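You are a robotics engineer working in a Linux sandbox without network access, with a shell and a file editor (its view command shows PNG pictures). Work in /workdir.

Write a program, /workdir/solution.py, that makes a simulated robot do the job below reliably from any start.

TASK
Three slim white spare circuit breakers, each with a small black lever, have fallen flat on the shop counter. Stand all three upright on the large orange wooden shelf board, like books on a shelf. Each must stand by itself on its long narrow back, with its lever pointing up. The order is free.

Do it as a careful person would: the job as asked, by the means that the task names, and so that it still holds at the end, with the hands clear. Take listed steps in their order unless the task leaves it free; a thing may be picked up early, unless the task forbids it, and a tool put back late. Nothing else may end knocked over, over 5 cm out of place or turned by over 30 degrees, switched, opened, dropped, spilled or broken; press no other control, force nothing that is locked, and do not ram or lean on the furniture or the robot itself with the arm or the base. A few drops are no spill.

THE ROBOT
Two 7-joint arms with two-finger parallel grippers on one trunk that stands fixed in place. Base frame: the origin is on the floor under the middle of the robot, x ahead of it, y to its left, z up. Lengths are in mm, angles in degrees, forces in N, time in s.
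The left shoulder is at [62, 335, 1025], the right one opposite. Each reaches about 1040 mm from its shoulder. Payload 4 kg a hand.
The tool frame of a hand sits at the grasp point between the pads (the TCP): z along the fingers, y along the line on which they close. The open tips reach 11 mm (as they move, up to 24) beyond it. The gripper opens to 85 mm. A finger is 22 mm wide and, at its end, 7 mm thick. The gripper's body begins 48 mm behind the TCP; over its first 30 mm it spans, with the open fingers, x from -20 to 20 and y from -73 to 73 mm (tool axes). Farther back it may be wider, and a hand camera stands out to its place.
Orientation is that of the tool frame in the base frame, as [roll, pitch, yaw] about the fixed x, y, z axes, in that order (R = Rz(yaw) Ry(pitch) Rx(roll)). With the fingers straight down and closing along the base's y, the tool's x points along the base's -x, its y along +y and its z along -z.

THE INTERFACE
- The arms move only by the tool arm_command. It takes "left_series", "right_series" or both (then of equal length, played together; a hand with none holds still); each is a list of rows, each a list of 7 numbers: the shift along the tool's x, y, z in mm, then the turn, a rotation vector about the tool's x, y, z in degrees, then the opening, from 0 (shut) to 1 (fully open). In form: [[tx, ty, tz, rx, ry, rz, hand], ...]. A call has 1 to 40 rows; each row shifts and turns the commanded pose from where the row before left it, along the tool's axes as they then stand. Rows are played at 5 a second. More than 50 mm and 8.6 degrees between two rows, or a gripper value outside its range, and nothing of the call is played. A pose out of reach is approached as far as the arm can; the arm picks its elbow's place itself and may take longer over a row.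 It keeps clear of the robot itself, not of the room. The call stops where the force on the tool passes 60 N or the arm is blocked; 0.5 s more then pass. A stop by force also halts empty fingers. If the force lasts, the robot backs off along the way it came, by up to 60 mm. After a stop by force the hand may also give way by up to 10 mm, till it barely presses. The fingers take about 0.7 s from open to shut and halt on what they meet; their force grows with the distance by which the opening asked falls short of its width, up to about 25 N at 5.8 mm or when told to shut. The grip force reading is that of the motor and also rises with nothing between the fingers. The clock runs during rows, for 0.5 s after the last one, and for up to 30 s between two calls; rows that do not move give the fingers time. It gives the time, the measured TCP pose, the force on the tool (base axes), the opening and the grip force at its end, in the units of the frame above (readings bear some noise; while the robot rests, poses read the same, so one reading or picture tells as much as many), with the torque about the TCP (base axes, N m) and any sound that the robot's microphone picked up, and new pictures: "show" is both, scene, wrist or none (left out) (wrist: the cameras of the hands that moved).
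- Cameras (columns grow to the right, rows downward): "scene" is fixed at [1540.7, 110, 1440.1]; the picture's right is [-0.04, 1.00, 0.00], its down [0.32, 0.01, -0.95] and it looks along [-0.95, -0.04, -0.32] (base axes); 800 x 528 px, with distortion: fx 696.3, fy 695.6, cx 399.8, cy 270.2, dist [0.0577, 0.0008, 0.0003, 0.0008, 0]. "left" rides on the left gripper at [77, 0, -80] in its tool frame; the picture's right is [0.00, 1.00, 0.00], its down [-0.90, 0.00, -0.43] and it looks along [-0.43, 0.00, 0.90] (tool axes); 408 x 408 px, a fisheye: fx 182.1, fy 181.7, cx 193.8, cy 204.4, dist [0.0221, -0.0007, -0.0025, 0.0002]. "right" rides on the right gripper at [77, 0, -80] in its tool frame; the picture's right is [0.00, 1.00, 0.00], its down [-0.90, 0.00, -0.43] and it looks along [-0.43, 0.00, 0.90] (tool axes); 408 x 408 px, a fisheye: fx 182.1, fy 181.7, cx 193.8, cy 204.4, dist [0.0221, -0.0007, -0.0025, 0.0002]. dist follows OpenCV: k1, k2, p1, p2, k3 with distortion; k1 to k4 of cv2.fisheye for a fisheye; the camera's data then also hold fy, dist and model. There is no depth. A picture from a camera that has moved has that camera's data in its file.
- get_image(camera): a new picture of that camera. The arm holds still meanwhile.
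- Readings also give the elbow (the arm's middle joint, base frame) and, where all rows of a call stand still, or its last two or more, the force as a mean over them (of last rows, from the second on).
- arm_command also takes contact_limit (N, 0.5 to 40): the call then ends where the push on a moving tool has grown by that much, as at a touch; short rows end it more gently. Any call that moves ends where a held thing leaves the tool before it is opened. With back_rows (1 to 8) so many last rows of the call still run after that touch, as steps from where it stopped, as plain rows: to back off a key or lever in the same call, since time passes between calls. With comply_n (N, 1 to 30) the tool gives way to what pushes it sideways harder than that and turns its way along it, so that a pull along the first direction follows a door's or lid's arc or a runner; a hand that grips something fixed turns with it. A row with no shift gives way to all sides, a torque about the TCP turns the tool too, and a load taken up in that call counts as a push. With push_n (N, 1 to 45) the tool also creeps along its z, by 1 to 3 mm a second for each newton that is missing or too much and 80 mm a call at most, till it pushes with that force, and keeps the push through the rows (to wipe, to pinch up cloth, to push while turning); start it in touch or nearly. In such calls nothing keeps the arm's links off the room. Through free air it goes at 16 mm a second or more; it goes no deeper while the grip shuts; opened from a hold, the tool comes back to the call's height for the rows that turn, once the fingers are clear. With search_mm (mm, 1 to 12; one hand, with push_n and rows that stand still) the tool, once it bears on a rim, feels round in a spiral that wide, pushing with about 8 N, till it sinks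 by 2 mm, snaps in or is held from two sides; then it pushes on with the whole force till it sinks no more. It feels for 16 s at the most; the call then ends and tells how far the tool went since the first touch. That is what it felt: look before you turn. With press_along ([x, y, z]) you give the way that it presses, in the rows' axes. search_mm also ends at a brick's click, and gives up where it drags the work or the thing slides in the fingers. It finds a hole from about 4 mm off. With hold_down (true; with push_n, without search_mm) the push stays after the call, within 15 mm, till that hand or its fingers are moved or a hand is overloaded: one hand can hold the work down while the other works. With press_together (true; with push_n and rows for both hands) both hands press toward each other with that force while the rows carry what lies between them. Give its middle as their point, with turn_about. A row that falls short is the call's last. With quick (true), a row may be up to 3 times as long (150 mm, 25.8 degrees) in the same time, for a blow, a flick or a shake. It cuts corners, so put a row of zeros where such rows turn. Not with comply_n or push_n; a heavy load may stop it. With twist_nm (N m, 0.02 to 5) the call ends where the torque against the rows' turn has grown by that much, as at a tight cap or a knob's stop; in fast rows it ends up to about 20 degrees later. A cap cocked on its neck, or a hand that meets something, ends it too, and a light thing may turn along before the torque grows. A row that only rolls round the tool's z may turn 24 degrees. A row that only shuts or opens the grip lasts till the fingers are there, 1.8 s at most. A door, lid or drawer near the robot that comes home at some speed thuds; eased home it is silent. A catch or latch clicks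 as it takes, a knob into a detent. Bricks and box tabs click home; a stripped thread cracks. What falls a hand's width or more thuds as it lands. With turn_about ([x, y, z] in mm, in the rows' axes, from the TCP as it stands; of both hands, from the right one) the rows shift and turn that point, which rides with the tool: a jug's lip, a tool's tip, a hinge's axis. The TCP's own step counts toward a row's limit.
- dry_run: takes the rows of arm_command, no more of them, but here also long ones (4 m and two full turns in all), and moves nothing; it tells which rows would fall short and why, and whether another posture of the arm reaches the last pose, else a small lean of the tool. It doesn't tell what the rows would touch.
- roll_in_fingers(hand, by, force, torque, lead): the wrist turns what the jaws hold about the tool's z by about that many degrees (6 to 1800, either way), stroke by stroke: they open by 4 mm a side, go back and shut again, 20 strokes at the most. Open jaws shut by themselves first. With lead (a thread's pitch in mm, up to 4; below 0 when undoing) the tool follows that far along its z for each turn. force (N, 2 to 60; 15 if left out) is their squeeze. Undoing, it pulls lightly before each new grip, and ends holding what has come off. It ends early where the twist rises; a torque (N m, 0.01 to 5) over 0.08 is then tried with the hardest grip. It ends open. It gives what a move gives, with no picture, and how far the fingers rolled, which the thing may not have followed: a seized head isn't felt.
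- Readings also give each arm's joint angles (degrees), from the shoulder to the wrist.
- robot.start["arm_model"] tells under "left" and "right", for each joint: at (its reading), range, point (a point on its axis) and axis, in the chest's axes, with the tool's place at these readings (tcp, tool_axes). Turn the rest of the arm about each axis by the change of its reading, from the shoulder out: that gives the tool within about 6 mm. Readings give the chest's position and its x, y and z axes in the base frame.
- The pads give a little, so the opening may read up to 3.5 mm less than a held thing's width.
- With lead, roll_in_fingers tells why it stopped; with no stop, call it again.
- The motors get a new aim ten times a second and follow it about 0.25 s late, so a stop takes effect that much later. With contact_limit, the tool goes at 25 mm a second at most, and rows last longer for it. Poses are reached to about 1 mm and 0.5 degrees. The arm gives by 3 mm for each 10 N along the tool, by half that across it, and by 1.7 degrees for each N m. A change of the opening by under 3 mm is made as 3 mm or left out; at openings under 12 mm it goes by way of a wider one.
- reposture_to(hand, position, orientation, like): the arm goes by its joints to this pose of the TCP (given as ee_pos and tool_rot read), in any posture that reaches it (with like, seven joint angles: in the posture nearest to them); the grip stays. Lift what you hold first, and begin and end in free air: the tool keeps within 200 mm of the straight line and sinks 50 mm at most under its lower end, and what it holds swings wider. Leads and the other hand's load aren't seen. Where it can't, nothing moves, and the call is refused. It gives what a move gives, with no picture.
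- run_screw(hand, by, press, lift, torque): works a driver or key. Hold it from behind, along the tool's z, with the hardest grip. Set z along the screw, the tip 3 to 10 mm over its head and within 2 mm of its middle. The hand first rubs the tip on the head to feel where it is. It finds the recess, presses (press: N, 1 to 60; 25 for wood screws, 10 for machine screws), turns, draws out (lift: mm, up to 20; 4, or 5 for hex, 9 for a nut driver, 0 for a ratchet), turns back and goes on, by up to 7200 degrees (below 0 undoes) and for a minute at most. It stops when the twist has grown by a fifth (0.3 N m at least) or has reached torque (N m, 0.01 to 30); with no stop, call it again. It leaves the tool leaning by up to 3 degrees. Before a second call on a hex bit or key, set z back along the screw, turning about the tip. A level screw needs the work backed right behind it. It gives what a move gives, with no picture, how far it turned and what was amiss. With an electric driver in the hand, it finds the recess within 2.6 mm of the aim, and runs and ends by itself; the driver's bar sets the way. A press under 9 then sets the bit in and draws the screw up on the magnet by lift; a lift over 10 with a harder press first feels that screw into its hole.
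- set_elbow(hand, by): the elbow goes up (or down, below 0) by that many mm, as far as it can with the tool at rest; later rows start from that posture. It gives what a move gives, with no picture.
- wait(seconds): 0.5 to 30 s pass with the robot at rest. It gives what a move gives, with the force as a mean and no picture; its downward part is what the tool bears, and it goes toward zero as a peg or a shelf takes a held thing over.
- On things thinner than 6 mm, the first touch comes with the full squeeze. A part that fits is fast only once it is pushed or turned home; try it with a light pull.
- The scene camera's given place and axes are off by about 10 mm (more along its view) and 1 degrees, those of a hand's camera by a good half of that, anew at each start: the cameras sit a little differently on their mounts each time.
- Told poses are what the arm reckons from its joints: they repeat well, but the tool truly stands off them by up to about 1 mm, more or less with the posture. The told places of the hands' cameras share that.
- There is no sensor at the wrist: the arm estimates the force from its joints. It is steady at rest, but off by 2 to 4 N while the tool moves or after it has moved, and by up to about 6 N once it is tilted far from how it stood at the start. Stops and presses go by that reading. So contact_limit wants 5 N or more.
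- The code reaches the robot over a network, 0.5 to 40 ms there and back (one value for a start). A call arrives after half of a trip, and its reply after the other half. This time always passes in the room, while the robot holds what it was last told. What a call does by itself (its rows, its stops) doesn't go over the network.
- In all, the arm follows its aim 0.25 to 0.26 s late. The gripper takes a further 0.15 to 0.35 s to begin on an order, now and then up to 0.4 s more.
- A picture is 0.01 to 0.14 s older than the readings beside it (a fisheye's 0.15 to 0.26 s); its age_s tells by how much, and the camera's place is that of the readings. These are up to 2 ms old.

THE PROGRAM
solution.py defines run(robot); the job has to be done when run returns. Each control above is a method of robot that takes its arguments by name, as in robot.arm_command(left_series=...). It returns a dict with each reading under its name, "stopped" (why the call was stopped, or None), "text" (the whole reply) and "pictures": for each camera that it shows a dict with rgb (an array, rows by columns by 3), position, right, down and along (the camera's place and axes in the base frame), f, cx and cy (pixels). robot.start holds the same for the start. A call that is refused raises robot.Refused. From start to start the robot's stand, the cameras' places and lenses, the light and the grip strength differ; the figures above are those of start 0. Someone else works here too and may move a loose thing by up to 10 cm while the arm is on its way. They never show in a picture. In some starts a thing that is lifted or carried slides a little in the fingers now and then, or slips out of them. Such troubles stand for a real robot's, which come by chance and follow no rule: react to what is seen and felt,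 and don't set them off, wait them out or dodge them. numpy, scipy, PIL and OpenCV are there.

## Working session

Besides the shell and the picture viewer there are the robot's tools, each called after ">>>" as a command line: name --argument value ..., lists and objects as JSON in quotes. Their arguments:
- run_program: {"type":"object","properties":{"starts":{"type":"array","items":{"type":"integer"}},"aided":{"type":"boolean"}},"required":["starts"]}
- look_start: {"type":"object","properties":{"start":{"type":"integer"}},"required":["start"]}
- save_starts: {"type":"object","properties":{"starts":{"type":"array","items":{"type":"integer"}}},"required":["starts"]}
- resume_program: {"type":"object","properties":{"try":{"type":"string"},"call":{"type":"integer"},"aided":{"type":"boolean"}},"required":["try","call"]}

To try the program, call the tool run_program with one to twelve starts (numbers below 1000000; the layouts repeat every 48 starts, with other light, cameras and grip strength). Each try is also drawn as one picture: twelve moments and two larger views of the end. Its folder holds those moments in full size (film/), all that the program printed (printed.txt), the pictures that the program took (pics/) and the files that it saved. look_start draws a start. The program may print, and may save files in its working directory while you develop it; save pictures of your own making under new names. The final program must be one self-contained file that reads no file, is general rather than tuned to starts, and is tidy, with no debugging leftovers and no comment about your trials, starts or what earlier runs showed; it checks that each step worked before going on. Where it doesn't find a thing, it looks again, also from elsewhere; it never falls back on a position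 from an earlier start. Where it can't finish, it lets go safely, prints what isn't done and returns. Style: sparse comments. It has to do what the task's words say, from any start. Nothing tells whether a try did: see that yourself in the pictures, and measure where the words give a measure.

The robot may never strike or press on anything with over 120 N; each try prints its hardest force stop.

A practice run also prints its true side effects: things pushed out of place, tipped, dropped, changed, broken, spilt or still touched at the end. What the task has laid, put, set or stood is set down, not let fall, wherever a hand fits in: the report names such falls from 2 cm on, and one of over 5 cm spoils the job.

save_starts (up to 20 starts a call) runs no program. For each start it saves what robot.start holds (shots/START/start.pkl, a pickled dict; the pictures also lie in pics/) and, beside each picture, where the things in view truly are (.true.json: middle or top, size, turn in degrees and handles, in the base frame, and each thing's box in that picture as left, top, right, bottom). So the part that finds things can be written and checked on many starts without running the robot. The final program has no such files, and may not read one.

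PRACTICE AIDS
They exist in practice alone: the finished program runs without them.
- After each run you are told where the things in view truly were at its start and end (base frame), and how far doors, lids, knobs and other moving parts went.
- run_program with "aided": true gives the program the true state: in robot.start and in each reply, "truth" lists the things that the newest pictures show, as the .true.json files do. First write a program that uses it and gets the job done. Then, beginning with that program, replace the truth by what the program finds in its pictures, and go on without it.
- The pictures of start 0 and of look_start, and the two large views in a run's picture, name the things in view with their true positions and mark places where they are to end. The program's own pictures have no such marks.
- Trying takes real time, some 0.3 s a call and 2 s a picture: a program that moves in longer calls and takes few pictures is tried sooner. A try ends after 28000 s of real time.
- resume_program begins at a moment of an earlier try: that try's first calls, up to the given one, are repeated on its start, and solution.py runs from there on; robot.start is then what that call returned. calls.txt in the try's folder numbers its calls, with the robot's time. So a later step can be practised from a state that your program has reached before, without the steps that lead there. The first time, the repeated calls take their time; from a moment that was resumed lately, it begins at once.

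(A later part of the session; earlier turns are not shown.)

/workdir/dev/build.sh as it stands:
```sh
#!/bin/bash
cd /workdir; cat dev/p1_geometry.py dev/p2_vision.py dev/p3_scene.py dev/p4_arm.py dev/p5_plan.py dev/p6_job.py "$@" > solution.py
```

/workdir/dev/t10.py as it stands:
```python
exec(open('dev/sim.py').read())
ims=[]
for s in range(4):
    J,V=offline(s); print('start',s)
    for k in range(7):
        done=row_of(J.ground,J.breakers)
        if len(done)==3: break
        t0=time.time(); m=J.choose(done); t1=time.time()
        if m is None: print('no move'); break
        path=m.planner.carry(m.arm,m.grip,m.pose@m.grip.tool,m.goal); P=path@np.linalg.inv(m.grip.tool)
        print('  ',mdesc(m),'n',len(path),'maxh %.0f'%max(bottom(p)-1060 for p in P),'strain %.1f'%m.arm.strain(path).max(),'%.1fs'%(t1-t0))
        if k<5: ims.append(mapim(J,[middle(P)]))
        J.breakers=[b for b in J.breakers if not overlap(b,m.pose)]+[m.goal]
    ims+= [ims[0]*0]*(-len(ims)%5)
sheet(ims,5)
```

View /workdir/view/a.png

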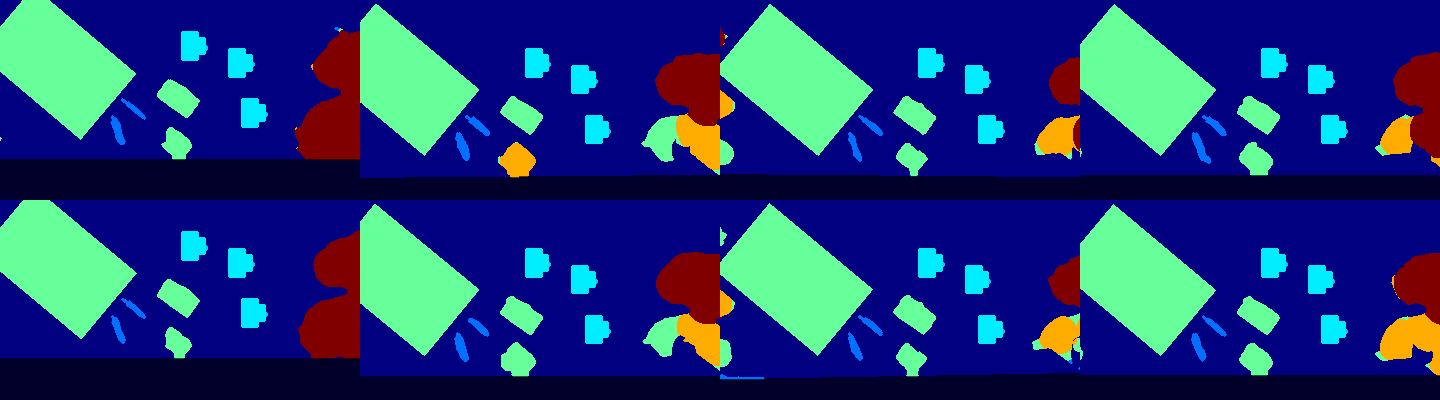

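```bash
cd /workdir && python dev/t10.py && cp view/a.png view/b.png && python dev/t17.py
```

```text
start 0
   8.8 right w65 q0.7 tilt 15>15 cam 0.3>0.3 | flat+ [ 650 -280 1069] -90 > flat+ [ 642 -216 1069] -105 n 7 maxh 18 strain 0.0 6.0s
   5.5 right w44 q1.3 tilt 30>60 cam -0.5>0.9 | flat+ [ 642 -216 1069] -105 > up+ [ 756  256 1122] -130 n 52 maxh 51 strain 0.7 0.5s
   9.0 right w65 q0.8 tilt 30>30 cam 0.5>0.5 | flat+ [ 800 -240 1069] -90 > flat+ [ 666 -216 1069] -105 n 12 maxh 18 strain 0.2 2.9s
   5.3 right w44 q1.3 tilt 30>60 cam -0.5>0.9 | flat+ [ 666 -216 1069] -105 > up+ [ 735  232 1122] -130 n 52 maxh 53 strain 0.5 0.4s
   9.2 right w65 q0.9 tilt 45>45 cam 0.7>0.7 | flat+ [ 850 -100 1069] -90 > flat+ [ 666 -216 1069] -105 n 18 maxh 18 strain 0.2 1.5s
   5.3 right w44 q1.3 tilt 30>60 cam -0.5>0.9 | flat+ [ 666 -216 1069] -105 > up+ [ 714  207 1122] -130 n 52 maxh 50 strain 0.8 0.3s
start 1
   5.9 right w44 q1.3 tilt 30>60 cam -0.5>0.9 | flat+ [ 600 -230 1069] -90 > up+ [ 707  306 1122] -130 n 48 maxh 50 strain 0.4 0.5s
   8.9 right w65 q0.8 tilt 30>30 cam 0.5>0.5 | flat+ [ 750 -190 1069] -90 > flat+ [ 666 -168 1069] -105 n 9 maxh 18 strain 0.0 3.2s
   5.5 right w44 q1.3 tilt 30>60 cam -0.5>0.9 | flat+ [ 666 -168 1069] -105 > up+ [ 686  282 1122] -130 n 52 maxh 50 strain 0.2 0.4s
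   9.1 right w65 q0.9 tilt 45>45 cam 0.7>0.7 | flat+ [ 800  -50 1069] -90 > flat+ [ 690 -144 1069] -105 n 13 maxh 18 strain 0.0 1.6s
   5.4 right w44 q1.3 tilt 30>60 cam -0.5>0.9 | flat+ [ 690 -144 1069] -105 > up+ [ 666  257 1122] -130 n 52 maxh 50 strain 0.4 0.3s
start 2
   6.8 right w44 q1.1 tilt 15>75 cam -0.3>1.0 | flat+ [ 600 -330 1069] -90 > up+ [ 707  205 1122] -130 n 51 maxh 50 strain 1.2 0.6s
   8.7 right w65 q0.9 tilt 45>45 cam 0.7>0.7 | flat+ [ 800 -150 1069] -90 > flat+ [ 762 -168 1069] -120 n 14 maxh 19 strain 0.0 3.1s
   5.5 right w44 q1.3 tilt 45>45 cam -0.7>0.7 | flat+ [ 762 -168 1069] -120 > up+ [ 686  180 1122] -130 n 56 maxh 53 strain 0.2 0.4s
   8.7 right w65 q0.8 tilt 30>30 cam 0.5>0.5 | flat+ [ 750 -290 1069] -90 > flat+ [ 714 -240 1069] -105 n 8 maxh 18 strain 0.0 1.5s
   5.4 right w44 q1.3 tilt 45>45 cam -0.7>0.7 | flat+ [ 714 -240 1069] -105 > up+ [ 666  156 1122] -130 n 51 maxh 50 strain 0.6 0.3s
start 3
   6.6 right w44 q1.1 tilt 15>75 cam -0.3>1.0 | flat+ [ 600 -280 1069] -90 > up+ [ 707  256 1122] -130 n 51 maxh 50 strain 1.2 0.5s
   8.7 right w65 q0.8 tilt 30>30 cam 0.5>0.5 | flat+ [ 750 -240 1069] -90 > flat+ [ 666 -216 1069] -105 n 9 maxh 18 strain 0.0 3.1s
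   5.3 right w44 q1.3 tilt 30>60 cam -0.5>0.9 | flat+ [ 666 -216 1069] -105 > up+ [ 686  232 1122] -130 n 52 maxh 50 strain 0.0 0.4s
   8.8 right w65 q0.9 tilt 45>45 cam 0.7>0.7 | flat+ [ 800 -100 1069] -90 > flat+ [ 738 -144 1069] -105 n 8 maxh 18 strain 0.0 1.6s
   5.4 right w44 q1.3 tilt 45>45 cam -0.7>0.7 | flat+ [ 738 -144 1069] -105 > up+ [ 665  207 1122] -130 n 51 maxh 51 strain 0.5 0.3s
case flat+ [ 823   53 1069] 11
   13.4 left w44 q1.7 tilt 45>45 cam 0.7>0.7 | flat+ [ 823   53 1069] 11 > flat+ [ 570  336 1069] 90 3s
   5.8 left w44 q1.3 tilt 30>60 cam -0.5>0.9 | flat+ [ 570  336 1069] 90 > up+ [ 714  207 1122] -130 0s
case flat+ [ 840   80 1069] 50
   7.3 left w0 q2.2 tilt 45>45 cam 0.7>0.7 | flat+ [ 840   80 1069] 50 > flat+ [ 825   54 1069] 50 0s
   11.1 left w65 q0.8 tilt 45>45 cam 0.7>0.7 | flat+ [ 825   54 1069] 50 > flat+ [ 570  336 1069] 105 1s
   5.4 left w44 q1.3 tilt 30>60 cam -0.5>0.9 | flat+ [ 570  336 1069] 105 > up+ [ 714  207 1122] -130 0s
case flat+ [ 830   70 1069] 140
   10.5 right w45 q2.6 tilt 45>45 cam 0.7>0.7 | flat+ [ 830   70 1069] 140 > flat+ [ 834    0 1069] 135 2s
   5.7 left w44 q1.3 tilt 45>45 cam 0.7>-0.7 | flat+ [ 834    0 1069] 135 > up+ [ 714  207 1122] -130 0s
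case flat+ [ 860  100 1069] -40
   14.7 left w44 q1.7 tilt 45>45 cam 0.7>0.7 | flat+ [ 860  100 1069] -40 > flat+ [ 570  336 1069] 90 2s
   5.8 left w44 q1.3 tilt 30>60 cam -0.5>0.9 | flat+ [ 570  336 1069] 90 > up+ [ 714  207 1122] -130 0s
case flat+ [ 624   20 1069] 78
   6.1 left w44 q1.3 tilt 45>45 cam 0.7>-0.7 | flat+ [ 624   20 1069] 78 > up+ [ 714  207 1122] -130 0s
case flat+ [ 634   90 1069] 100
   9.0 left w44 q1.1 tilt 15>75 cam 0.3>-1.0 | flat+ [ 634   90 1069] 100 > up+ [ 714  207 1122] -130 2s
case flat+ [ 725   27 1069] -164
   8.6 left w0 q2.2 tilt 45>45 cam 0.7>0.7 | flat+ [ 725   27 1069] -164 > flat+ [ 815   27 1069] -164 2s
   6.0 left w44 q1.3 tilt 45>45 cam 0.7>-0.7 | flat+ [ 815   27 1069] -164 > up+ [ 714  207 1122] -130 0s
case flat+ [ 750   50 1083] 80
   8.1 right w0 q2.2 tilt 45>45 cam 0.7>0.7 | flat+ [ 750   50 1083] 80 > flat+ [ 814  -14 1083] 80 2s
   7.3 right w0 q2.2 tilt 45>45 cam 0.7>0.7 | flat+ [ 814  -14 1083] 80 > flat+ [ 821  -43 1083] 80 2s
   7.3 right w0 q2.2 tilt 45>45 cam 0.7>0.7 | flat+ [ 821  -43 1083] 80 > flat+ [ 814  -72 1083] 80 2s
   7.3 right w0 q2.2 tilt 45>45 cam 0.7>0.7 | flat+ [ 814  -72 1083] 80 > flat+ [ 799  -98 1083] 80 2s
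case flat+ [ 760   10 1069] 20
   13.8 right w44 q1.7 tilt 45>45 cam 0.7>0.7 | flat+ [ 760   10 1069] 20 > flat+ [ 618 -192 1069] 90 2s
   5.7 left w44 q1.3 tilt 45>45 cam 0.7>-0.7 | flat+ [ 618 -192 1069] 90 > up+ [ 714  207 1122] -130 0s
case flat+ [ 690  190 1101] -130
   1.7 left w44 q1.3 tilt 45>45 cam -0.7>0.7 | flat+ [ 690  190 1101] -130 > up+ [ 714  207 1122] -130 0s
case flat+ [ 770  180 1101] 50
   12.3 left w45 q2.5 tilt 30>30 cam 0.5>0.5 | flat+ [ 770  180 1101] 50 > flat+ [ 594  384 1069] 120 2s
   5.4 left w44 q1.3 tilt 30>60 cam -0.5>0.9 | flat+ [ 594  384 1069] 120 > up+ [ 714  207 1122] -130 0s
case flat+ [ 700 -130 1069] 80
   11.7 right w45 q2.5 tilt 30>30 cam 0.5>0.5 | flat+ [ 700 -130 1069] 80 > flat+ [ 690 -216 1069] 135 2s
   5.4 right w44 q1.3 tilt 30>60 cam -0.5>0.9 | flat+ [ 690 -216 1069] 135 > up+ [ 714  207 1122] -130 0s
case flat+ [ 520 -200 1069] 30
   9.5 right w65 q0.7 tilt 15>15 cam 0.3>0.3 | flat+ [ 520 -200 1069] 30 > flat+ [ 618 -192 1069] 135 2s
   5.3 right w44 q1.3 tilt 30>60 cam -0.5>0.9 | flat+ [ 618 -192 1069] 135 > up+ [ 714  207 1122] -130 0s
case flat+ [ 640 -420 1069] -90
   43.9 right w0 q2.3 tilt 15>15 cam 0.3>0.3 | flat+ [ 640 -420 1069] -90 > flat+ [ 640 -340 1069] -90 2s
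   8.7 right w65 q0.7 tilt 15>15 cam 0.3>0.3 | flat+ [ 640 -340 1069] -90 > flat+ [ 642 -216 1069] -105 2s
   5.3 right w44 q1.3 tilt 30>60 cam -0.5>0.9 | flat+ [ 642 -216 1069] -105 > up+ [ 714  207 1122] -130 0s
case up+ [ 677  164 1122] -130
   1.0 right w44 q1.0 tilt 60>60 cam 0.9>0.9 | up+ [ 677  164 1122] -130 > up+ [ 714  207 1122] -130 0s
```

View /workdir/view/a.png

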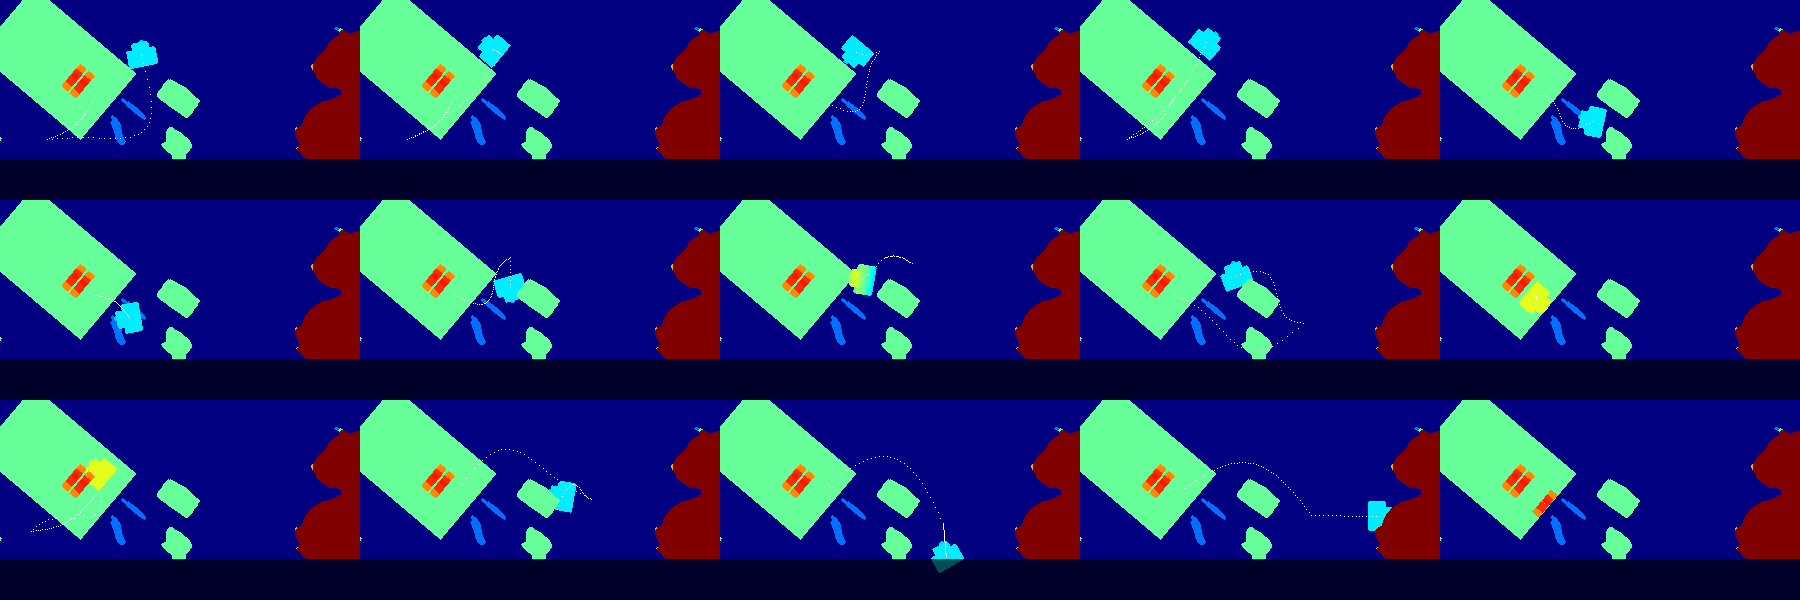

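View /workdir/view/b.png

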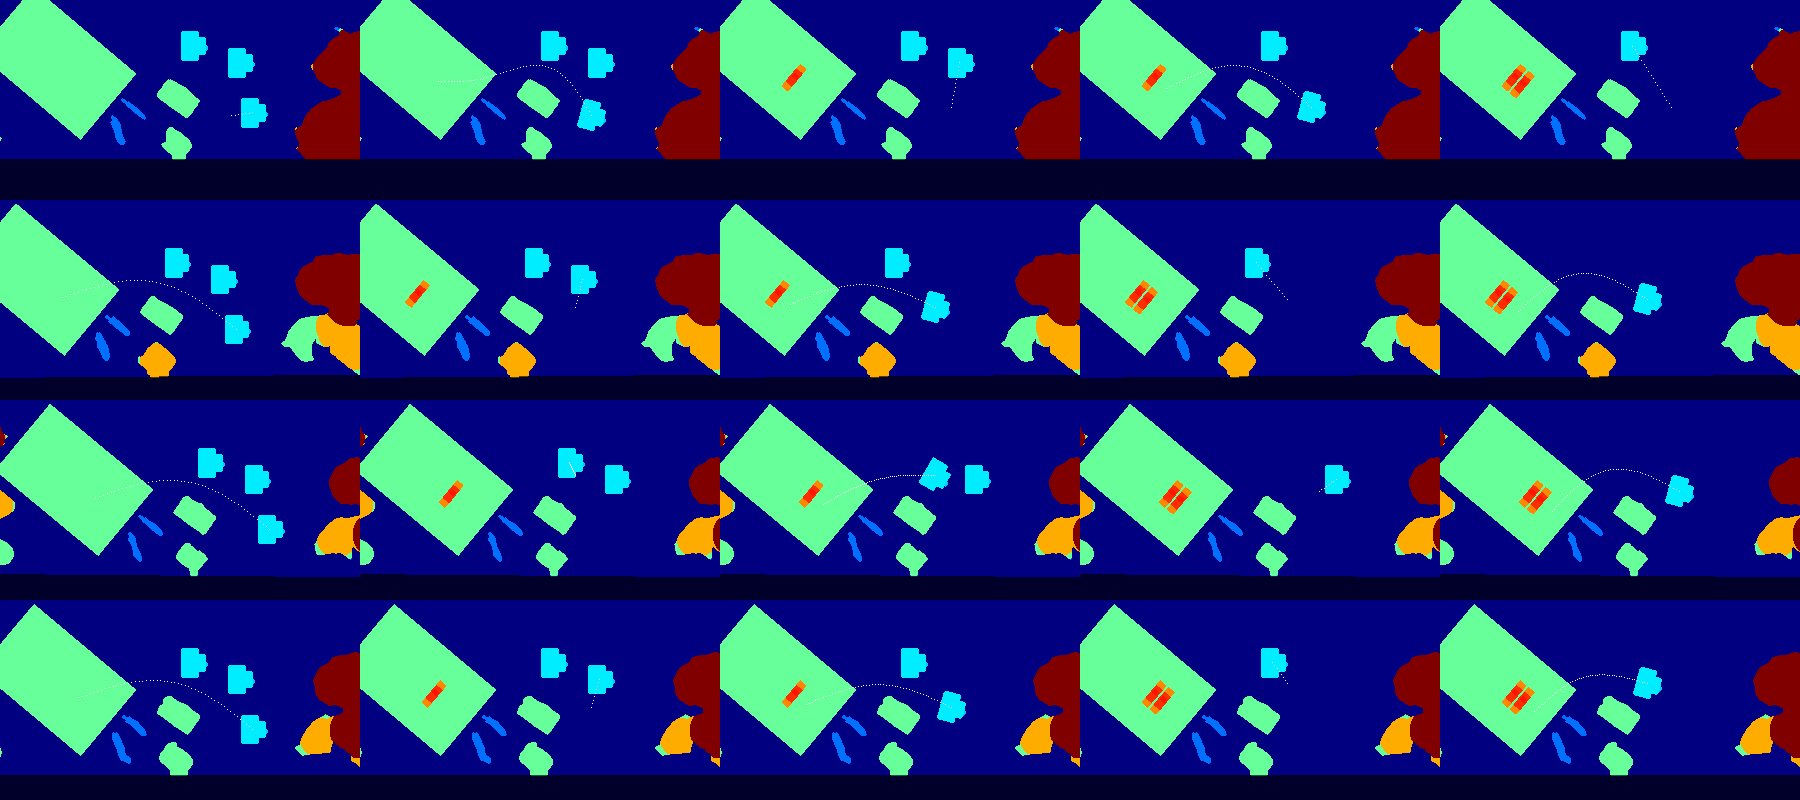

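```bash
cd /workdir && dev/build.sh dev/debug.py
```

```text
(no output)
```

>>> run_program --starts '[20,22,23,24,25,26,27,28,29,30,31,32]' --aided true

```text
start 20: the program ran to its end; ended at 279 s after 122 calls; force stops 0; side effects: none; picture: runs/013_start20/film.png
truly, at the start (base frame, mm): spare breaker middle [850.0, -106.0, 1069.0], turned -90.0 degrees; veneered shelf board middle [798.0, 305.0, 1084.0], turned -130.0 degrees; spare breaker middle [800.0, -246.0, 1069.0], turned -90.0 degrees; spare breaker middle [650.0, -286.0, 1069.0], turned -90.0 degrees; screw case middle [564.0, -47.0, 1074.0], turned -130.0 degrees; drill bit middle [598.0, 123.0, 1063.0], turned -160.0 degrees; drill bit middle [661.0, 75.0, 1063.0], turned -130.0 degrees; bit pack middle [693.0, -56.0, 1065.0], turned -125.0 degrees
truly, at the end (base frame, mm): spare breaker middle [716.0, 207.0, 1128.0], turned 50.0 degrees; veneered shelf board middle [798.0, 305.0, 1084.0], turned -130.0 degrees; spare breaker middle [735.0, 231.0, 1128.0], turned 50.0 degrees; spare breaker middle [757.0, 256.0, 1128.0], turned 51.0 degrees; screw bag middle [589.0, 532.0, 1080.0], turned -125.0 degrees; wall plug bag middle [733.0, 535.0, 1107.0], turned -130.0 degrees; screw case middle [564.0, -47.0, 1074.0], turned -130.0 degrees; bit pack middle [693.0, -56.0, 1065.0], turned -125.0 degrees; first bar clamp release middle [676.0, 652.0, 1072.0], slid to -0.0 (shut 0.0, open 5.0); plywood offcut middle [796.0, 317.0, 1068.0], turned -132.0 degrees; first bar clamp jaw middle [663.0, 691.0, 1072.0], slid to 0.0 (shut -44.0, open 130.0); wire coil middle [595.0, -525.0, 1085.0], turned -70.0 degrees; carpenter pencil middle [550.0, 735.0, 1063.0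], turned -102.0 degrees; drill bit middle [598.0, 123.0, 1063.0], turned -160.0 degrees; bar clamp middle [664.0, 651.0, 1072.0], turned -152.0 degrees; drill bit middle [661.0, 75.0, 1063.0], turned -130.0 degrees
truly, parts that move: first bar clamp release slides from 0 (shut) to 5 (open) mm: -0 at the start, -0 to -0 on the way, -0 at the end; first bar clamp jaw slides from -44 (shut) to 130 (open) mm: 0 at the start, 0 to 0 on the way, 0 at the end; first bar clamp trigger turns from 0 (shut) to 20 (open) degrees: -0 at the start, -0 to -0 on the way, -0 at the end
All three breakers stand on the board.

start 22: the program ran to its end; ended at 540 s after 248 calls; force stops 0; side effects: none; picture: runs/013_start22/film.png
truly, at the start (base frame, mm): spare breaker middle [800.0, -156.0, 1069.0], turned -90.0 degrees; veneered shelf board middle [748.0, 255.0, 1084.0], turned -130.0 degrees; spare breaker middle [750.0, -296.0, 1069.0], turned -90.0 degrees; spare breaker middle [600.0, -336.0, 1069.0], turned -90.0 degrees; drill bit middle [548.0, 73.0, 1063.0], turned -160.0 degrees; screw case middle [514.0, -97.0, 1074.0], turned -130.0 degrees; drill bit middle [611.0, 25.0, 1063.0], turned -130.0 degrees; bit pack middle [642.0, -106.0, 1065.0], turned -125.0 degrees
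truly, at the end (base frame, mm): spare breaker middle [668.0, 160.0, 1128.0], turned 50.0 degrees; veneered shelf board middle [748.0, 255.0, 1084.0], turned -130.0 degrees; spare breaker middle [688.0, 183.0, 1128.0], turned 50.0 degrees; spare breaker middle [707.0, 205.0, 1128.0], turned 50.0 degrees; screw bag middle [539.0, 482.0, 1080.0], turned -125.0 degrees; wall plug bag middle [683.0, 485.0, 1107.0], turned -130.0 degrees; screw case middle [514.0, -97.0, 1074.0], turned -130.0 degrees; bit pack middle [642.0, -106.0, 1065.0], turned -125.0 degrees; first bar clamp release middle [626.0, 602.0, 1072.0], slid to -0.0 (shut 0.0, open 5.0); first bar clamp jaw middle [613.0, 641.0, 1072.0], slid to 0.0 (shut -44.0, open 130.0); bar clamp middle [614.0, 601.0, 1072.0], turned -152.0 degrees; drill bit middle [611.0, 25.0, 1063.0], turned -130.0 degrees; carpenter pencil middle [500.0, 685.0, 1063.0], turned -102.0 degrees; first bar clamp trigger middle [610.0, 695.0, 1072.0], turned to -0.0 degrees (shut 0.0, open 20.0); drill bit middle [548.0, 73.0, 1063.0], turned -160.0 degrees; carpenter pencil middle [518.0, 738.0, 1063.0], turned -138.0 degrees
truly, parts that move: first bar clamp release slides from 0 (shut) to 5 (open) mm: -0 at the start, -0 to -0 on the way, -0 at the end; first bar clamp jaw slides from -44 (shut) to 130 (open) mm: 0 at the start, 0 to 0 on the way, 0 at the end; first bar clamp trigger turns from 0 (shut) to 20 (open) degrees: -0 at the start, -0 to -0 on the way, -0 at the end
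All three breakers stand on the board.

start 23: the program ran to its end; ended at 436 s after 208 calls; force stops 0; side effects: none; picture: runs/013_start23/film.png
truly, at the start (base frame, mm): spare breaker middle [800.0, -106.0, 1069.0], turned -90.0 degrees; veneered shelf board middle [748.0, 305.0, 1084.0], turned -130.0 degrees; spare breaker middle [750.0, -246.0, 1069.0], turned -90.0 degrees; spare breaker middle [600.0, -286.0, 1069.0], turned -90.0 degrees; drill bit middle [548.0, 123.0, 1063.0], turned -160.0 degrees; screw case middle [514.0, -47.0, 1074.0], turned -130.0 degrees; drill bit middle [611.0, 75.0, 1063.0], turned -130.0 degrees; bit pack middle [643.0, -56.0, 1065.0], turned -125.0 degrees; wire coil middle [545.0, -525.0, 1085.0], turned -70.0 degrees
truly, at the end (base frame, mm): spare breaker middle [668.0, 206.0, 1128.0], turned 50.0 degrees; veneered shelf board middle [748.0, 305.0, 1084.0], turned -130.0 degrees; spare breaker middle [687.0, 229.0, 1128.0], turned 50.0 degrees; spare breaker middle [706.0, 254.0, 1128.0], turned 50.0 degrees; screw bag middle [539.0, 532.0, 1080.0], turned -125.0 degrees; wall plug bag middle [683.0, 535.0, 1107.0], turned -130.0 degrees; screw case middle [514.0, -47.0, 1074.0], turned -130.0 degrees; bit pack middle [643.0, -56.0, 1065.0], turned -125.0 degrees; plywood offcut middle [746.0, 317.0, 1068.0], turned -132.0 degrees; first bar clamp release middle [626.0, 652.0, 1072.0], slid to -0.0 (shut 0.0, open 5.0); first bar clamp jaw middle [613.0, 691.0, 1072.0], slid to 0.0 (shut -44.0, open 130.0); wire coil middle [545.0, -525.0, 1085.0], turned -70.0 degrees; bar clamp middle [614.0, 651.0, 1072.0], turned -152.0 degrees; drill bit middle [548.0, 123.0, 1063.0],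 turned -160.0 degrees; drill bit middle [611.0, 75.0, 1063.0], turned -130.0 degrees; first bar clamp trigger middle [611.0, 745.0, 1072.0], turned to -0.0 degrees (shut 0.0, open 20.0)
truly, parts that move: first bar clamp release slides from 0 (shut) to 5 (open) mm: -0 at the start, -0 to -0 on the way, -0 at the end; first bar clamp jaw slides from -44 (shut) to 130 (open) mm: 0 at the start, 0 to 0 on the way, 0 at the end; first bar clamp trigger turns from 0 (shut) to 20 (open) degrees: -0 at the start, -0 to -0 on the way, -0 at the end
All three breakers stand on the board.

start 24: the program ran to its end; ended at 1525 s after 849 calls; force stops 0; side effects: none; picture: runs/013_start24/film.png
truly, at the start (base frame, mm): spare breaker middle [800.0, -56.0, 1069.0], turned -90.0 degrees; veneered shelf board middle [748.0, 355.0, 1084.0], turned -130.0 degrees; spare breaker middle [750.0, -196.0, 1069.0], turned -90.0 degrees; spare breaker middle [600.0, -236.0, 1069.0], turned -90.0 degrees; screw case middle [514.0, 3.0, 1074.0], turned -130.0 degrees; drill bit middle [548.0, 173.0, 1063.0], turned -160.0 degrees; drill bit middle [611.0, 125.0, 1063.0], turned -130.0 degrees; bit pack middle [643.0, -6.0, 1065.0], turned -125.0 degrees; wire coil middle [545.0, -475.0, 1085.0], turned -70.0 degrees
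truly, at the end (base frame, mm): spare breaker middle [800.0, -56.0, 1069.0], turned -90.0 degrees; veneered shelf board middle [748.0, 355.0, 1084.0], turned -130.0 degrees; spare breaker middle [750.0, -196.0, 1069.0], turned -90.0 degrees; spare breaker middle [594.0, -175.0, 1069.0], turned -105.0 degrees; screw bag middle [539.0, 582.0, 1080.0], turned -125.0 degrees; wall plug bag middle [683.0, 585.0, 1107.0], turned -130.0 degrees; wire coil middle [545.0, -475.0, 1085.0], turned -70.0 degrees; bit pack middle [643.0, -6.0, 1065.0], turned -125.0 degrees; screw case middle [514.0, 3.0, 1074.0], turned -130.0 degrees; drill bit middle [548.0, 173.0, 1063.0], turned -160.0 degrees; first bar clamp release middle [626.0, 702.0, 1072.0], slid to -0.0 (shut 0.0, open 5.0); drill bit middle [611.0, 125.0, 1063.0], turned -130.0 degrees; first bar clamp jaw middle [613.0, 741.0, 1072.0], slid to 0.0 (shut -44.0, open 130.0); knotted carrier bag middle [720.0, -540.0, 1122.0], turned -110.0 degrees; bar clamp middle [614.0, 701.0, 1072.0], turned -152.0 degrees; carpenter pencil middle [500.0, 785.0, 1063.0], turned -102.0 degrees
truly, parts that move: first bar clamp release slides from 0 (shut) to 5 (open) mm: -0 at the start, -0 to -0 on the way, -0 at the end; first bar clamp jaw slides from -44 (shut) to 130 (open) mm: 0 at the start, 0 to 0 on the way, 0 at the end; first bar clamp trigger turns from 0 (shut) to 20 (open) degrees: -0 at the start, -0 to -0 on the way, -0 at the end
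Not done: only 0 of 3 breakers stand on the board (3 are in sight).

start 25: the program ran to its end; ended at 269 s after 121 calls; force stops 0; side effects: none; picture: runs/013_start25/film.png
truly, at the start (base frame, mm): spare breaker middle [800.0, -156.0, 1069.0], turned -90.0 degrees; veneered shelf board middle [748.0, 255.0, 1084.0], turned -130.0 degrees; spare breaker middle [750.0, -296.0, 1069.0], turned -90.0 degrees; spare breaker middle [600.0, -336.0, 1069.0], turned -90.0 degrees; drill bit middle [548.0, 73.0, 1063.0], turned -160.0 degrees; screw case middle [514.0, -97.0, 1074.0], turned -130.0 degrees; drill bit middle [611.0, 25.0, 1063.0], turned -130.0 degrees; bit pack middle [642.0, -106.0, 1065.0], turned -125.0 degrees
truly, at the end (base frame, mm): spare breaker middle [689.0, 177.0, 1128.0], turned 50.0 degrees; veneered shelf board middle [748.0, 255.0, 1084.0], turned -130.0 degrees; spare breaker middle [671.0, 153.0, 1128.0], turned 50.0 degrees; spare breaker middle [707.0, 203.0, 1128.0], turned 50.0 degrees; screw bag middle [539.0, 482.0, 1080.0], turned -125.0 degrees; wall plug bag middle [683.0, 485.0, 1107.0], turned -130.0 degrees; screw case middle [514.0, -97.0, 1074.0], turned -130.0 degrees; bit pack middle [642.0, -106.0, 1065.0], turned -125.0 degrees; first bar clamp release middle [626.0, 602.0, 1072.0], slid to -0.0 (shut 0.0, open 5.0); first bar clamp jaw middle [613.0, 641.0, 1072.0], slid to 0.0 (shut -44.0, open 130.0); bar clamp middle [614.0, 601.0, 1072.0], turned -152.0 degrees; drill bit middle [611.0, 25.0, 1063.0], turned -130.0 degrees; carpenter pencil middle [500.0, 685.0, 1063.0], turned -102.0 degrees; first bar clamp trigger middle [610.0, 695.0, 1072.0], turned to -0.0 degrees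 (shut 0.0, open 20.0); drill bit middle [548.0, 73.0, 1063.0], turned -160.0 degrees; carpenter pencil middle [518.0, 738.0, 1063.0], turned -138.0 degrees
truly, parts that move: first bar clamp release slides from 0 (shut) to 5 (open) mm: -0 at the start, -0 to -0 on the way, -0 at the end; first bar clamp jaw slides from -44 (shut) to 130 (open) mm: 0 at the start, 0 to 0 on the way, 0 at the end; first bar clamp trigger turns from 0 (shut) to 20 (open) degrees: -0 at the start, -0 to -0 on the way, -0 at the end
All three breakers stand on the board.

start 26: the program ran to its end; ended at 290 s after 129 calls; force stops 0; side effects: none; picture: runs/013_start26/film.png
truly, at the start (base frame, mm): spare breaker middle [800.0, -106.0, 1069.0], turned -90.0 degrees; veneered shelf board middle [748.0, 305.0, 1084.0], turned -130.0 degrees; spare breaker middle [750.0, -246.0, 1069.0], turned -90.0 degrees; spare breaker middle [600.0, -286.0, 1069.0], turned -90.0 degrees; drill bit middle [548.0, 123.0, 1063.0], turned -160.0 degrees; screw case middle [514.0, -47.0, 1074.0], turned -130.0 degrees; drill bit middle [611.0, 75.0, 1063.0], turned -130.0 degrees; bit pack middle [643.0, -56.0, 1065.0], turned -125.0 degrees; wire coil middle [545.0, -525.0, 1085.0], turned -70.0 degrees
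truly, at the end (base frame, mm): spare breaker middle [666.0, 205.0, 1128.0], turned 50.0 degrees; veneered shelf board middle [748.0, 305.0, 1084.0], turned -130.0 degrees; spare breaker middle [685.0, 229.0, 1128.0], turned 50.0 degrees; spare breaker middle [706.0, 255.0, 1128.0], turned 50.0 degrees; screw bag middle [539.0, 532.0, 1080.0], turned -125.0 degrees; wall plug bag middle [683.0, 535.0, 1107.0], turned -130.0 degrees; screw case middle [514.0, -47.0, 1074.0], turned -130.0 degrees; bit pack middle [643.0, -56.0, 1065.0], turned -125.0 degrees; plywood offcut middle [746.0, 317.0, 1068.0], turned -132.0 degrees; first bar clamp release middle [626.0, 652.0, 1072.0], slid to -0.0 (shut 0.0, open 5.0); first bar clamp jaw middle [613.0, 691.0, 1072.0], slid to 0.0 (shut -44.0, open 130.0); wire coil middle [545.0, -525.0, 1085.0], turned -70.0 degrees; bar clamp middle [614.0, 651.0, 1072.0], turned -152.0 degrees; drill bit middle [548.0, 123.0, 1063.0], turned -160.0 degrees; drill bit middle [611.0, 75.0, 1063.0], turned -130.0 degrees; first bar clamp trigger middle [611.0, 745.0, 1072.0], turned to -0.0 degrees (shut 0.0, open 20.0)
truly, parts that move: first bar clamp release slides from 0 (shut) to 5 (open) mm: -0 at the start, -0 to -0 on the way, -0 at the end; first bar clamp jaw slides from -44 (shut) to 130 (open) mm: 0 at the start, 0 to 0 on the way, 0 at the end; first bar clamp trigger turns from 0 (shut) to 20 (open) degrees: -0 at the start, -0 to -0 on the way, -0 at the end
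All three breakers stand on the board.

start 27: the program ran to its end; ended at 292 s after 131 calls; force stops 0; side effects: none; picture: runs/013_start27/film.png
truly, at the start (base frame, mm): spare breaker middle [800.0, -56.0, 1069.0], turned -90.0 degrees; veneered shelf board middle [748.0, 355.0, 1084.0], turned -130.0 degrees; spare breaker middle [750.0, -196.0, 1069.0], turned -90.0 degrees; spare breaker middle [600.0, -236.0, 1069.0], turned -90.0 degrees; screw case middle [514.0, 3.0, 1074.0], turned -130.0 degrees; drill bit middle [548.0, 173.0, 1063.0], turned -160.0 degrees; drill bit middle [611.0, 125.0, 1063.0], turned -130.0 degrees; bit pack middle [643.0, -6.0, 1065.0], turned -125.0 degrees; wire coil middle [545.0, -475.0, 1085.0], turned -70.0 degrees
truly, at the end (base frame, mm): spare breaker middle [668.0, 257.0, 1128.0], turned 50.0 degrees; veneered shelf board middle [748.0, 355.0, 1084.0], turned -130.0 degrees; spare breaker middle [687.0, 281.0, 1128.0], turned 50.0 degrees; spare breaker middle [708.0, 307.0, 1128.0], turned 50.0 degrees; screw bag middle [539.0, 582.0, 1080.0], turned -125.0 degrees; wall plug bag middle [683.0, 585.0, 1107.0], turned -130.0 degrees; plywood offcut middle [746.0, 367.0, 1068.0], turned -132.0 degrees; bit pack middle [643.0, -6.0, 1065.0], turned -125.0 degrees; wire coil middle [545.0, -475.0, 1085.0], turned -70.0 degrees; screw case middle [514.0, 3.0, 1074.0], turned -130.0 degrees; drill bit middle [548.0, 173.0, 1063.0], turned -160.0 degrees; first bar clamp jaw middle [613.0, 741.0, 1072.0], slid to 0.0 (shut -44.0, open 130.0); drill bit middle [611.0, 125.0, 1063.0], turned -130.0 degrees; knotted carrier bag middle [720.0, -540.0, 1122.0], turned -110.0 degrees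; bar clamp middle [614.0, 701.0, 1072.0], turned -152.0 degrees; carpenter pencil middle [500.0, 785.0, 1063.0], turned -102.0 degrees
truly, parts that move: first bar clamp release slides from 0 (shut) to 5 (open) mm: -0 at the start, -0 to -0 on the way, -0 at the end; first bar clamp jaw slides from -44 (shut) to 130 (open) mm: 0 at the start, 0 to 0 on the way, 0 at the end; first bar clamp trigger turns from 0 (shut) to 20 (open) degrees: -0 at the start, -0 to -0 on the way, -0 at the end
All three breakers stand on the board.

start 28: the program ran to its end; ended at 270 s after 120 calls; force stops 0; side effects: none; picture: runs/013_start28/film.png
truly, at the start (base frame, mm): spare breaker middle [800.0, -156.0, 1069.0], turned -90.0 degrees; veneered shelf board middle [748.0, 255.0, 1084.0], turned -130.0 degrees; spare breaker middle [750.0, -296.0, 1069.0], turned -90.0 degrees; spare breaker middle [600.0, -336.0, 1069.0], turned -90.0 degrees; drill bit middle [548.0, 73.0, 1063.0], turned -160.0 degrees; screw case middle [514.0, -97.0, 1074.0], turned -130.0 degrees; drill bit middle [611.0, 26.0, 1063.0], turned -130.0 degrees; bit pack middle [643.0, -105.0, 1065.0], turned -125.0 degrees
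truly, at the end (base frame, mm): spare breaker middle [668.0, 162.0, 1128.0], turned 50.0 degrees; veneered shelf board middle [748.0, 255.0, 1084.0], turned -130.0 degrees; spare breaker middle [687.0, 185.0, 1128.0], turned 50.0 degrees; spare breaker middle [705.0, 207.0, 1128.0], turned 51.0 degrees; screw bag middle [539.0, 482.0, 1080.0], turned -125.0 degrees; wall plug bag middle [683.0, 485.0, 1107.0], turned -130.0 degrees; screw case middle [514.0, -97.0, 1074.0], turned -130.0 degrees; bit pack middle [643.0, -105.0, 1065.0], turned -125.0 degrees; first bar clamp jaw middle [613.0, 641.0, 1072.0], slid to 0.0 (shut -44.0, open 130.0); bar clamp middle [614.0, 601.0, 1072.0], turned -152.0 degrees; drill bit middle [611.0, 26.0, 1063.0], turned -130.0 degrees; first bar clamp trigger middle [610.0, 695.0, 1072.0], turned to -0.0 degrees (shut 0.0, open 20.0); carpenter pencil middle [500.0, 685.0, 1063.0], turned -102.0 degrees; drill bit middle [548.0, 73.0, 1063.0], turned -160.0 degrees; tool belt middle [864.0, 554.0, 1122.0], turned -132.0 degrees; wire coil middle [545.0, -575.0, 1085.0], turned -70.0 degrees
truly, parts that move: first bar clamp release slides from 0 (shut) to 5 (open) mm: -0 at the start, -0 to -0 on the way, -0 at the end; first bar clamp jaw slides from -44 (shut) to 130 (open) mm: 0 at the start, 0 to 0 on the way, 0 at the end; first bar clamp trigger turns from 0 (shut) to 20 (open) degrees: -0 at the start, -0 to -0 on the way, -0 at the end
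All three breakers stand on the board.

start 29: the program ran to its end; ended at 382 s after 181 calls; force stops 0; side effects: none; picture: runs/013_start29/film.png
truly, at the start (base frame, mm): spare breaker middle [800.0, -106.0, 1069.0], turned -90.0 degrees; veneered shelf board middle [748.0, 305.0, 1084.0], turned -130.0 degrees; spare breaker middle [750.0, -246.0, 1069.0], turned -90.0 degrees; spare breaker middle [600.0, -286.0, 1069.0], turned -90.0 degrees; drill bit middle [548.0, 123.0, 1063.0], turned -160.0 degrees; screw case middle [514.0, -47.0, 1074.0], turned -130.0 degrees; drill bit middle [611.0, 75.0, 1063.0], turned -130.0 degrees; bit pack middle [643.0, -56.0, 1065.0], turned -125.0 degrees; wire coil middle [545.0, -525.0, 1085.0], turned -70.0 degrees
truly, at the end (base frame, mm): spare breaker middle [648.0, 205.0, 1128.0], turned 50.0 degrees; veneered shelf board middle [748.0, 305.0, 1084.0], turned -130.0 degrees; spare breaker middle [668.0, 230.0, 1128.0], turned 50.0 degrees; spare breaker middle [688.0, 256.0, 1128.0], turned 50.0 degrees; screw bag middle [539.0, 532.0, 1080.0], turned -125.0 degrees; wall plug bag middle [683.0, 535.0, 1107.0], turned -130.0 degrees; screw case middle [514.0, -47.0, 1074.0], turned -130.0 degrees; bit pack middle [643.0, -56.0, 1065.0], turned -125.0 degrees; first bar clamp release middle [626.0, 652.0, 1072.0], slid to -0.0 (shut 0.0, open 5.0); first bar clamp jaw middle [613.0, 691.0, 1072.0], slid to 0.0 (shut -44.0, open 130.0); wire coil middle [545.0, -525.0, 1085.0], turned -70.0 degrees; bar clamp middle [614.0, 651.0, 1072.0], turned -152.0 degrees; drill bit middle [548.0, 123.0, 1063.0], turned -160.0 degrees; carpenter pencil middle [500.0, 735.0, 1063.0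], turned -102.0 degrees; drill bit middle [611.0, 75.0, 1063.0], turned -130.0 degrees; tool belt middle [864.0, 604.0, 1122.0], turned -132.0 degrees
truly, parts that move: first bar clamp release slides from 0 (shut) to 5 (open) mm: -0 at the start, -0 to -0 on the way, -0 at the end; first bar clamp jaw slides from -44 (shut) to 130 (open) mm: 0 at the start, 0 to 0 on the way, 0 at the end; first bar clamp trigger turns from 0 (shut) to 20 (open) degrees: -0 at the start, -0 to -0 on the way, -0 at the end
All three breakers stand on the board.

start 30: the program ran to its end; ended at 266 s after 120 calls; force stops 0; side effects: none; picture: runs/013_start30/film.png
truly, at the start (base frame, mm): spare breaker middle [800.0, -156.0, 1069.0], turned -90.0 degrees; veneered shelf board middle [748.0, 255.0, 1084.0], turned -130.0 degrees; spare breaker middle [750.0, -296.0, 1069.0], turned -90.0 degrees; spare breaker middle [600.0, -336.0, 1069.0], turned -90.0 degrees; drill bit middle [548.0, 73.0, 1063.0], turned -160.0 degrees; screw case middle [514.0, -97.0, 1074.0], turned -130.0 degrees; drill bit middle [611.0, 25.0, 1063.0], turned -130.0 degrees; bit pack middle [642.0, -106.0, 1065.0], turned -125.0 degrees
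truly, at the end (base frame, mm): spare breaker middle [684.0, 180.0, 1128.0], turned 50.0 degrees; veneered shelf board middle [748.0, 255.0, 1084.0], turned -130.0 degrees; spare breaker middle [664.0, 156.0, 1128.0], turned 50.0 degrees; spare breaker middle [704.0, 204.0, 1128.0], turned 51.0 degrees; screw bag middle [539.0, 482.0, 1080.0], turned -125.0 degrees; wall plug bag middle [683.0, 485.0, 1107.0], turned -130.0 degrees; screw case middle [514.0, -97.0, 1074.0], turned -130.0 degrees; bit pack middle [642.0, -106.0, 1065.0], turned -125.0 degrees; first bar clamp release middle [626.0, 602.0, 1072.0], slid to -0.0 (shut 0.0, open 5.0); first bar clamp jaw middle [613.0, 641.0, 1072.0], slid to 0.0 (shut -44.0, open 130.0); plywood offcut middle [746.0, 267.0, 1068.0], turned -132.0 degrees; bar clamp middle [614.0, 601.0, 1072.0], turned -152.0 degrees; first bar clamp trigger middle [610.0, 695.0, 1072.0], turned to -0.0 degrees (shut 0.0, open 20.0); carpenter pencil middle [500.0, 685.0, 1063.0], turned -102.0 degrees; drill bit middle [611.0, 25.0, 1063.0], turned -130.0 degrees; drill bit middle [548.0, 73.0, 1063.0], turned -160.0 degrees
truly, parts that move: first bar clamp release slides from 0 (shut) to 5 (open) mm: -0 at the start, -0 to -0 on the way, -0 at the end; first bar clamp jaw slides from -44 (shut) to 130 (open) mm: 0 at the start, 0 to 0 on the way, 0 at the end; first bar clamp trigger turns from 0 (shut) to 20 (open) degrees: -0 at the start, -0 to -0 on the way, -0 at the end
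All three breakers stand on the board.

start 31: the program ran to its end; ended at 264 s after 122 calls; force stops 0; side effects: none; picture: runs/013_start31/film.png
truly, at the start (base frame, mm): spare breaker middle [800.0, -106.0, 1069.0], turned -90.0 degrees; veneered shelf board middle [748.0, 305.0, 1084.0], turned -130.0 degrees; spare breaker middle [750.0, -246.0, 1069.0], turned -90.0 degrees; spare breaker middle [600.0, -286.0, 1069.0], turned -90.0 degrees; drill bit middle [548.0, 123.0, 1063.0], turned -160.0 degrees; screw case middle [514.0, -47.0, 1074.0], turned -130.0 degrees; drill bit middle [611.0, 75.0, 1063.0], turned -130.0 degrees; bit pack middle [643.0, -56.0, 1065.0], turned -125.0 degrees
truly, at the end (base frame, mm): spare breaker middle [656.0, 192.0, 1128.0], turned 50.0 degrees; veneered shelf board middle [748.0, 305.0, 1084.0], turned -130.0 degrees; spare breaker middle [675.0, 216.0, 1128.0], turned 50.0 degrees; spare breaker middle [694.0, 242.0, 1128.0], turned 50.0 degrees; screw bag middle [539.0, 532.0, 1080.0], turned -125.0 degrees; wall plug bag middle [683.0, 535.0, 1107.0], turned -130.0 degrees; screw case middle [514.0, -47.0, 1074.0], turned -130.0 degrees; bit pack middle [643.0, -56.0, 1065.0], turned -125.0 degrees; first bar clamp release middle [626.0, 652.0, 1072.0], slid to -0.0 (shut 0.0, open 5.0); first bar clamp jaw middle [613.0, 691.0, 1072.0], slid to 0.0 (shut -44.0, open 130.0); wire coil middle [545.0, -525.0, 1085.0], turned -70.0 degrees; bar clamp middle [614.0, 651.0, 1072.0], turned -152.0 degrees; drill bit middle [548.0, 123.0, 1063.0], turned -160.0 degrees; carpenter pencil middle [500.0, 735.0, 1063.0], turned -102.0 degrees; drill bit middle [611.0, 75.0, 1063.0],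 turned -130.0 degrees; first bar clamp trigger middle [611.0, 745.0, 1072.0], turned to -0.0 degrees (shut 0.0, open 20.0)
truly, parts that move: first bar clamp release slides from 0 (shut) to 5 (open) mm: -0 at the start, -0 to -0 on the way, -0 at the end; first bar clamp jaw slides from -44 (shut) to 130 (open) mm: 0 at the start, 0 to 0 on the way, 0 at the end; first bar clamp trigger turns from 0 (shut) to 20 (open) degrees: -0 at the start, -0 to -0 on the way, -0 at the end; near second counter drawer slides from 0 (shut) to 300 (open) mm: 0 at the start, 0 to 0 on the way, 0 at the end
All three breakers stand on the board.

start 32: the program ran to its end; ended at 271 s after 120 calls; force stops 0; side effects: none; picture: runs/013_start32/film.png
truly, at the start (base frame, mm): spare breaker middle [800.0, -156.0, 1069.0], turned -90.0 degrees; veneered shelf board middle [748.0, 255.0, 1084.0], turned -130.0 degrees; spare breaker middle [750.0, -296.0, 1069.0], turned -90.0 degrees; spare breaker middle [600.0, -336.0, 1069.0], turned -90.0 degrees; drill bit middle [548.0, 73.0, 1063.0], turned -160.0 degrees; screw case middle [514.0, -97.0, 1074.0], turned -130.0 degrees; drill bit middle [611.0, 25.0, 1063.0], turned -130.0 degrees; bit pack middle [642.0, -106.0, 1065.0], turned -125.0 degrees
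truly, at the end (base frame, mm): spare breaker middle [686.0, 180.0, 1128.0], turned 50.0 degrees; veneered shelf board middle [748.0, 255.0, 1084.0], turned -130.0 degrees; spare breaker middle [668.0, 158.0, 1128.0], turned 50.0 degrees; spare breaker middle [706.0, 204.0, 1128.0], turned 51.0 degrees; screw bag middle [539.0, 482.0, 1080.0], turned -125.0 degrees; wall plug bag middle [683.0, 485.0, 1107.0], turned -130.0 degrees; screw case middle [514.0, -97.0, 1074.0], turned -130.0 degrees; bit pack middle [642.0, -106.0, 1065.0], turned -125.0 degrees; first bar clamp release middle [626.0, 602.0, 1072.0], slid to -0.0 (shut 0.0, open 5.0); first bar clamp jaw middle [613.0, 641.0, 1072.0], slid to 0.0 (shut -44.0, open 130.0); bar clamp middle [614.0, 601.0, 1072.0], turned -152.0 degrees; carpenter pencil middle [500.0, 685.0, 1063.0], turned -102.0 degrees; drill bit middle [611.0, 25.0, 1063.0], turned -130.0 degrees; first bar clamp trigger middle [610.0, 695.0, 1072.0], turned to -0.0 degrees (shut 0.0, open 20.0); drill bit middle [548.0, 73.0, 1063.0], turned -160.0 degrees; carpenter pencil middle [518.0, 738.0, 1063.0], turned -138.0 degrees
truly, parts that move: first bar clamp release slides from 0 (shut) to 5 (open) mm: -0 at the start, -0 to -0 on the way, -0 at the end; first bar clamp jaw slides from -44 (shut) to 130 (open) mm: 0 at the start, 0 to 0 on the way, 0 at the end; first bar clamp trigger turns from 0 (shut) to 20 (open) degrees: -0 at the start, -0 to -0 on the way, -0 at the end
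All three breakers stand on the board.
```

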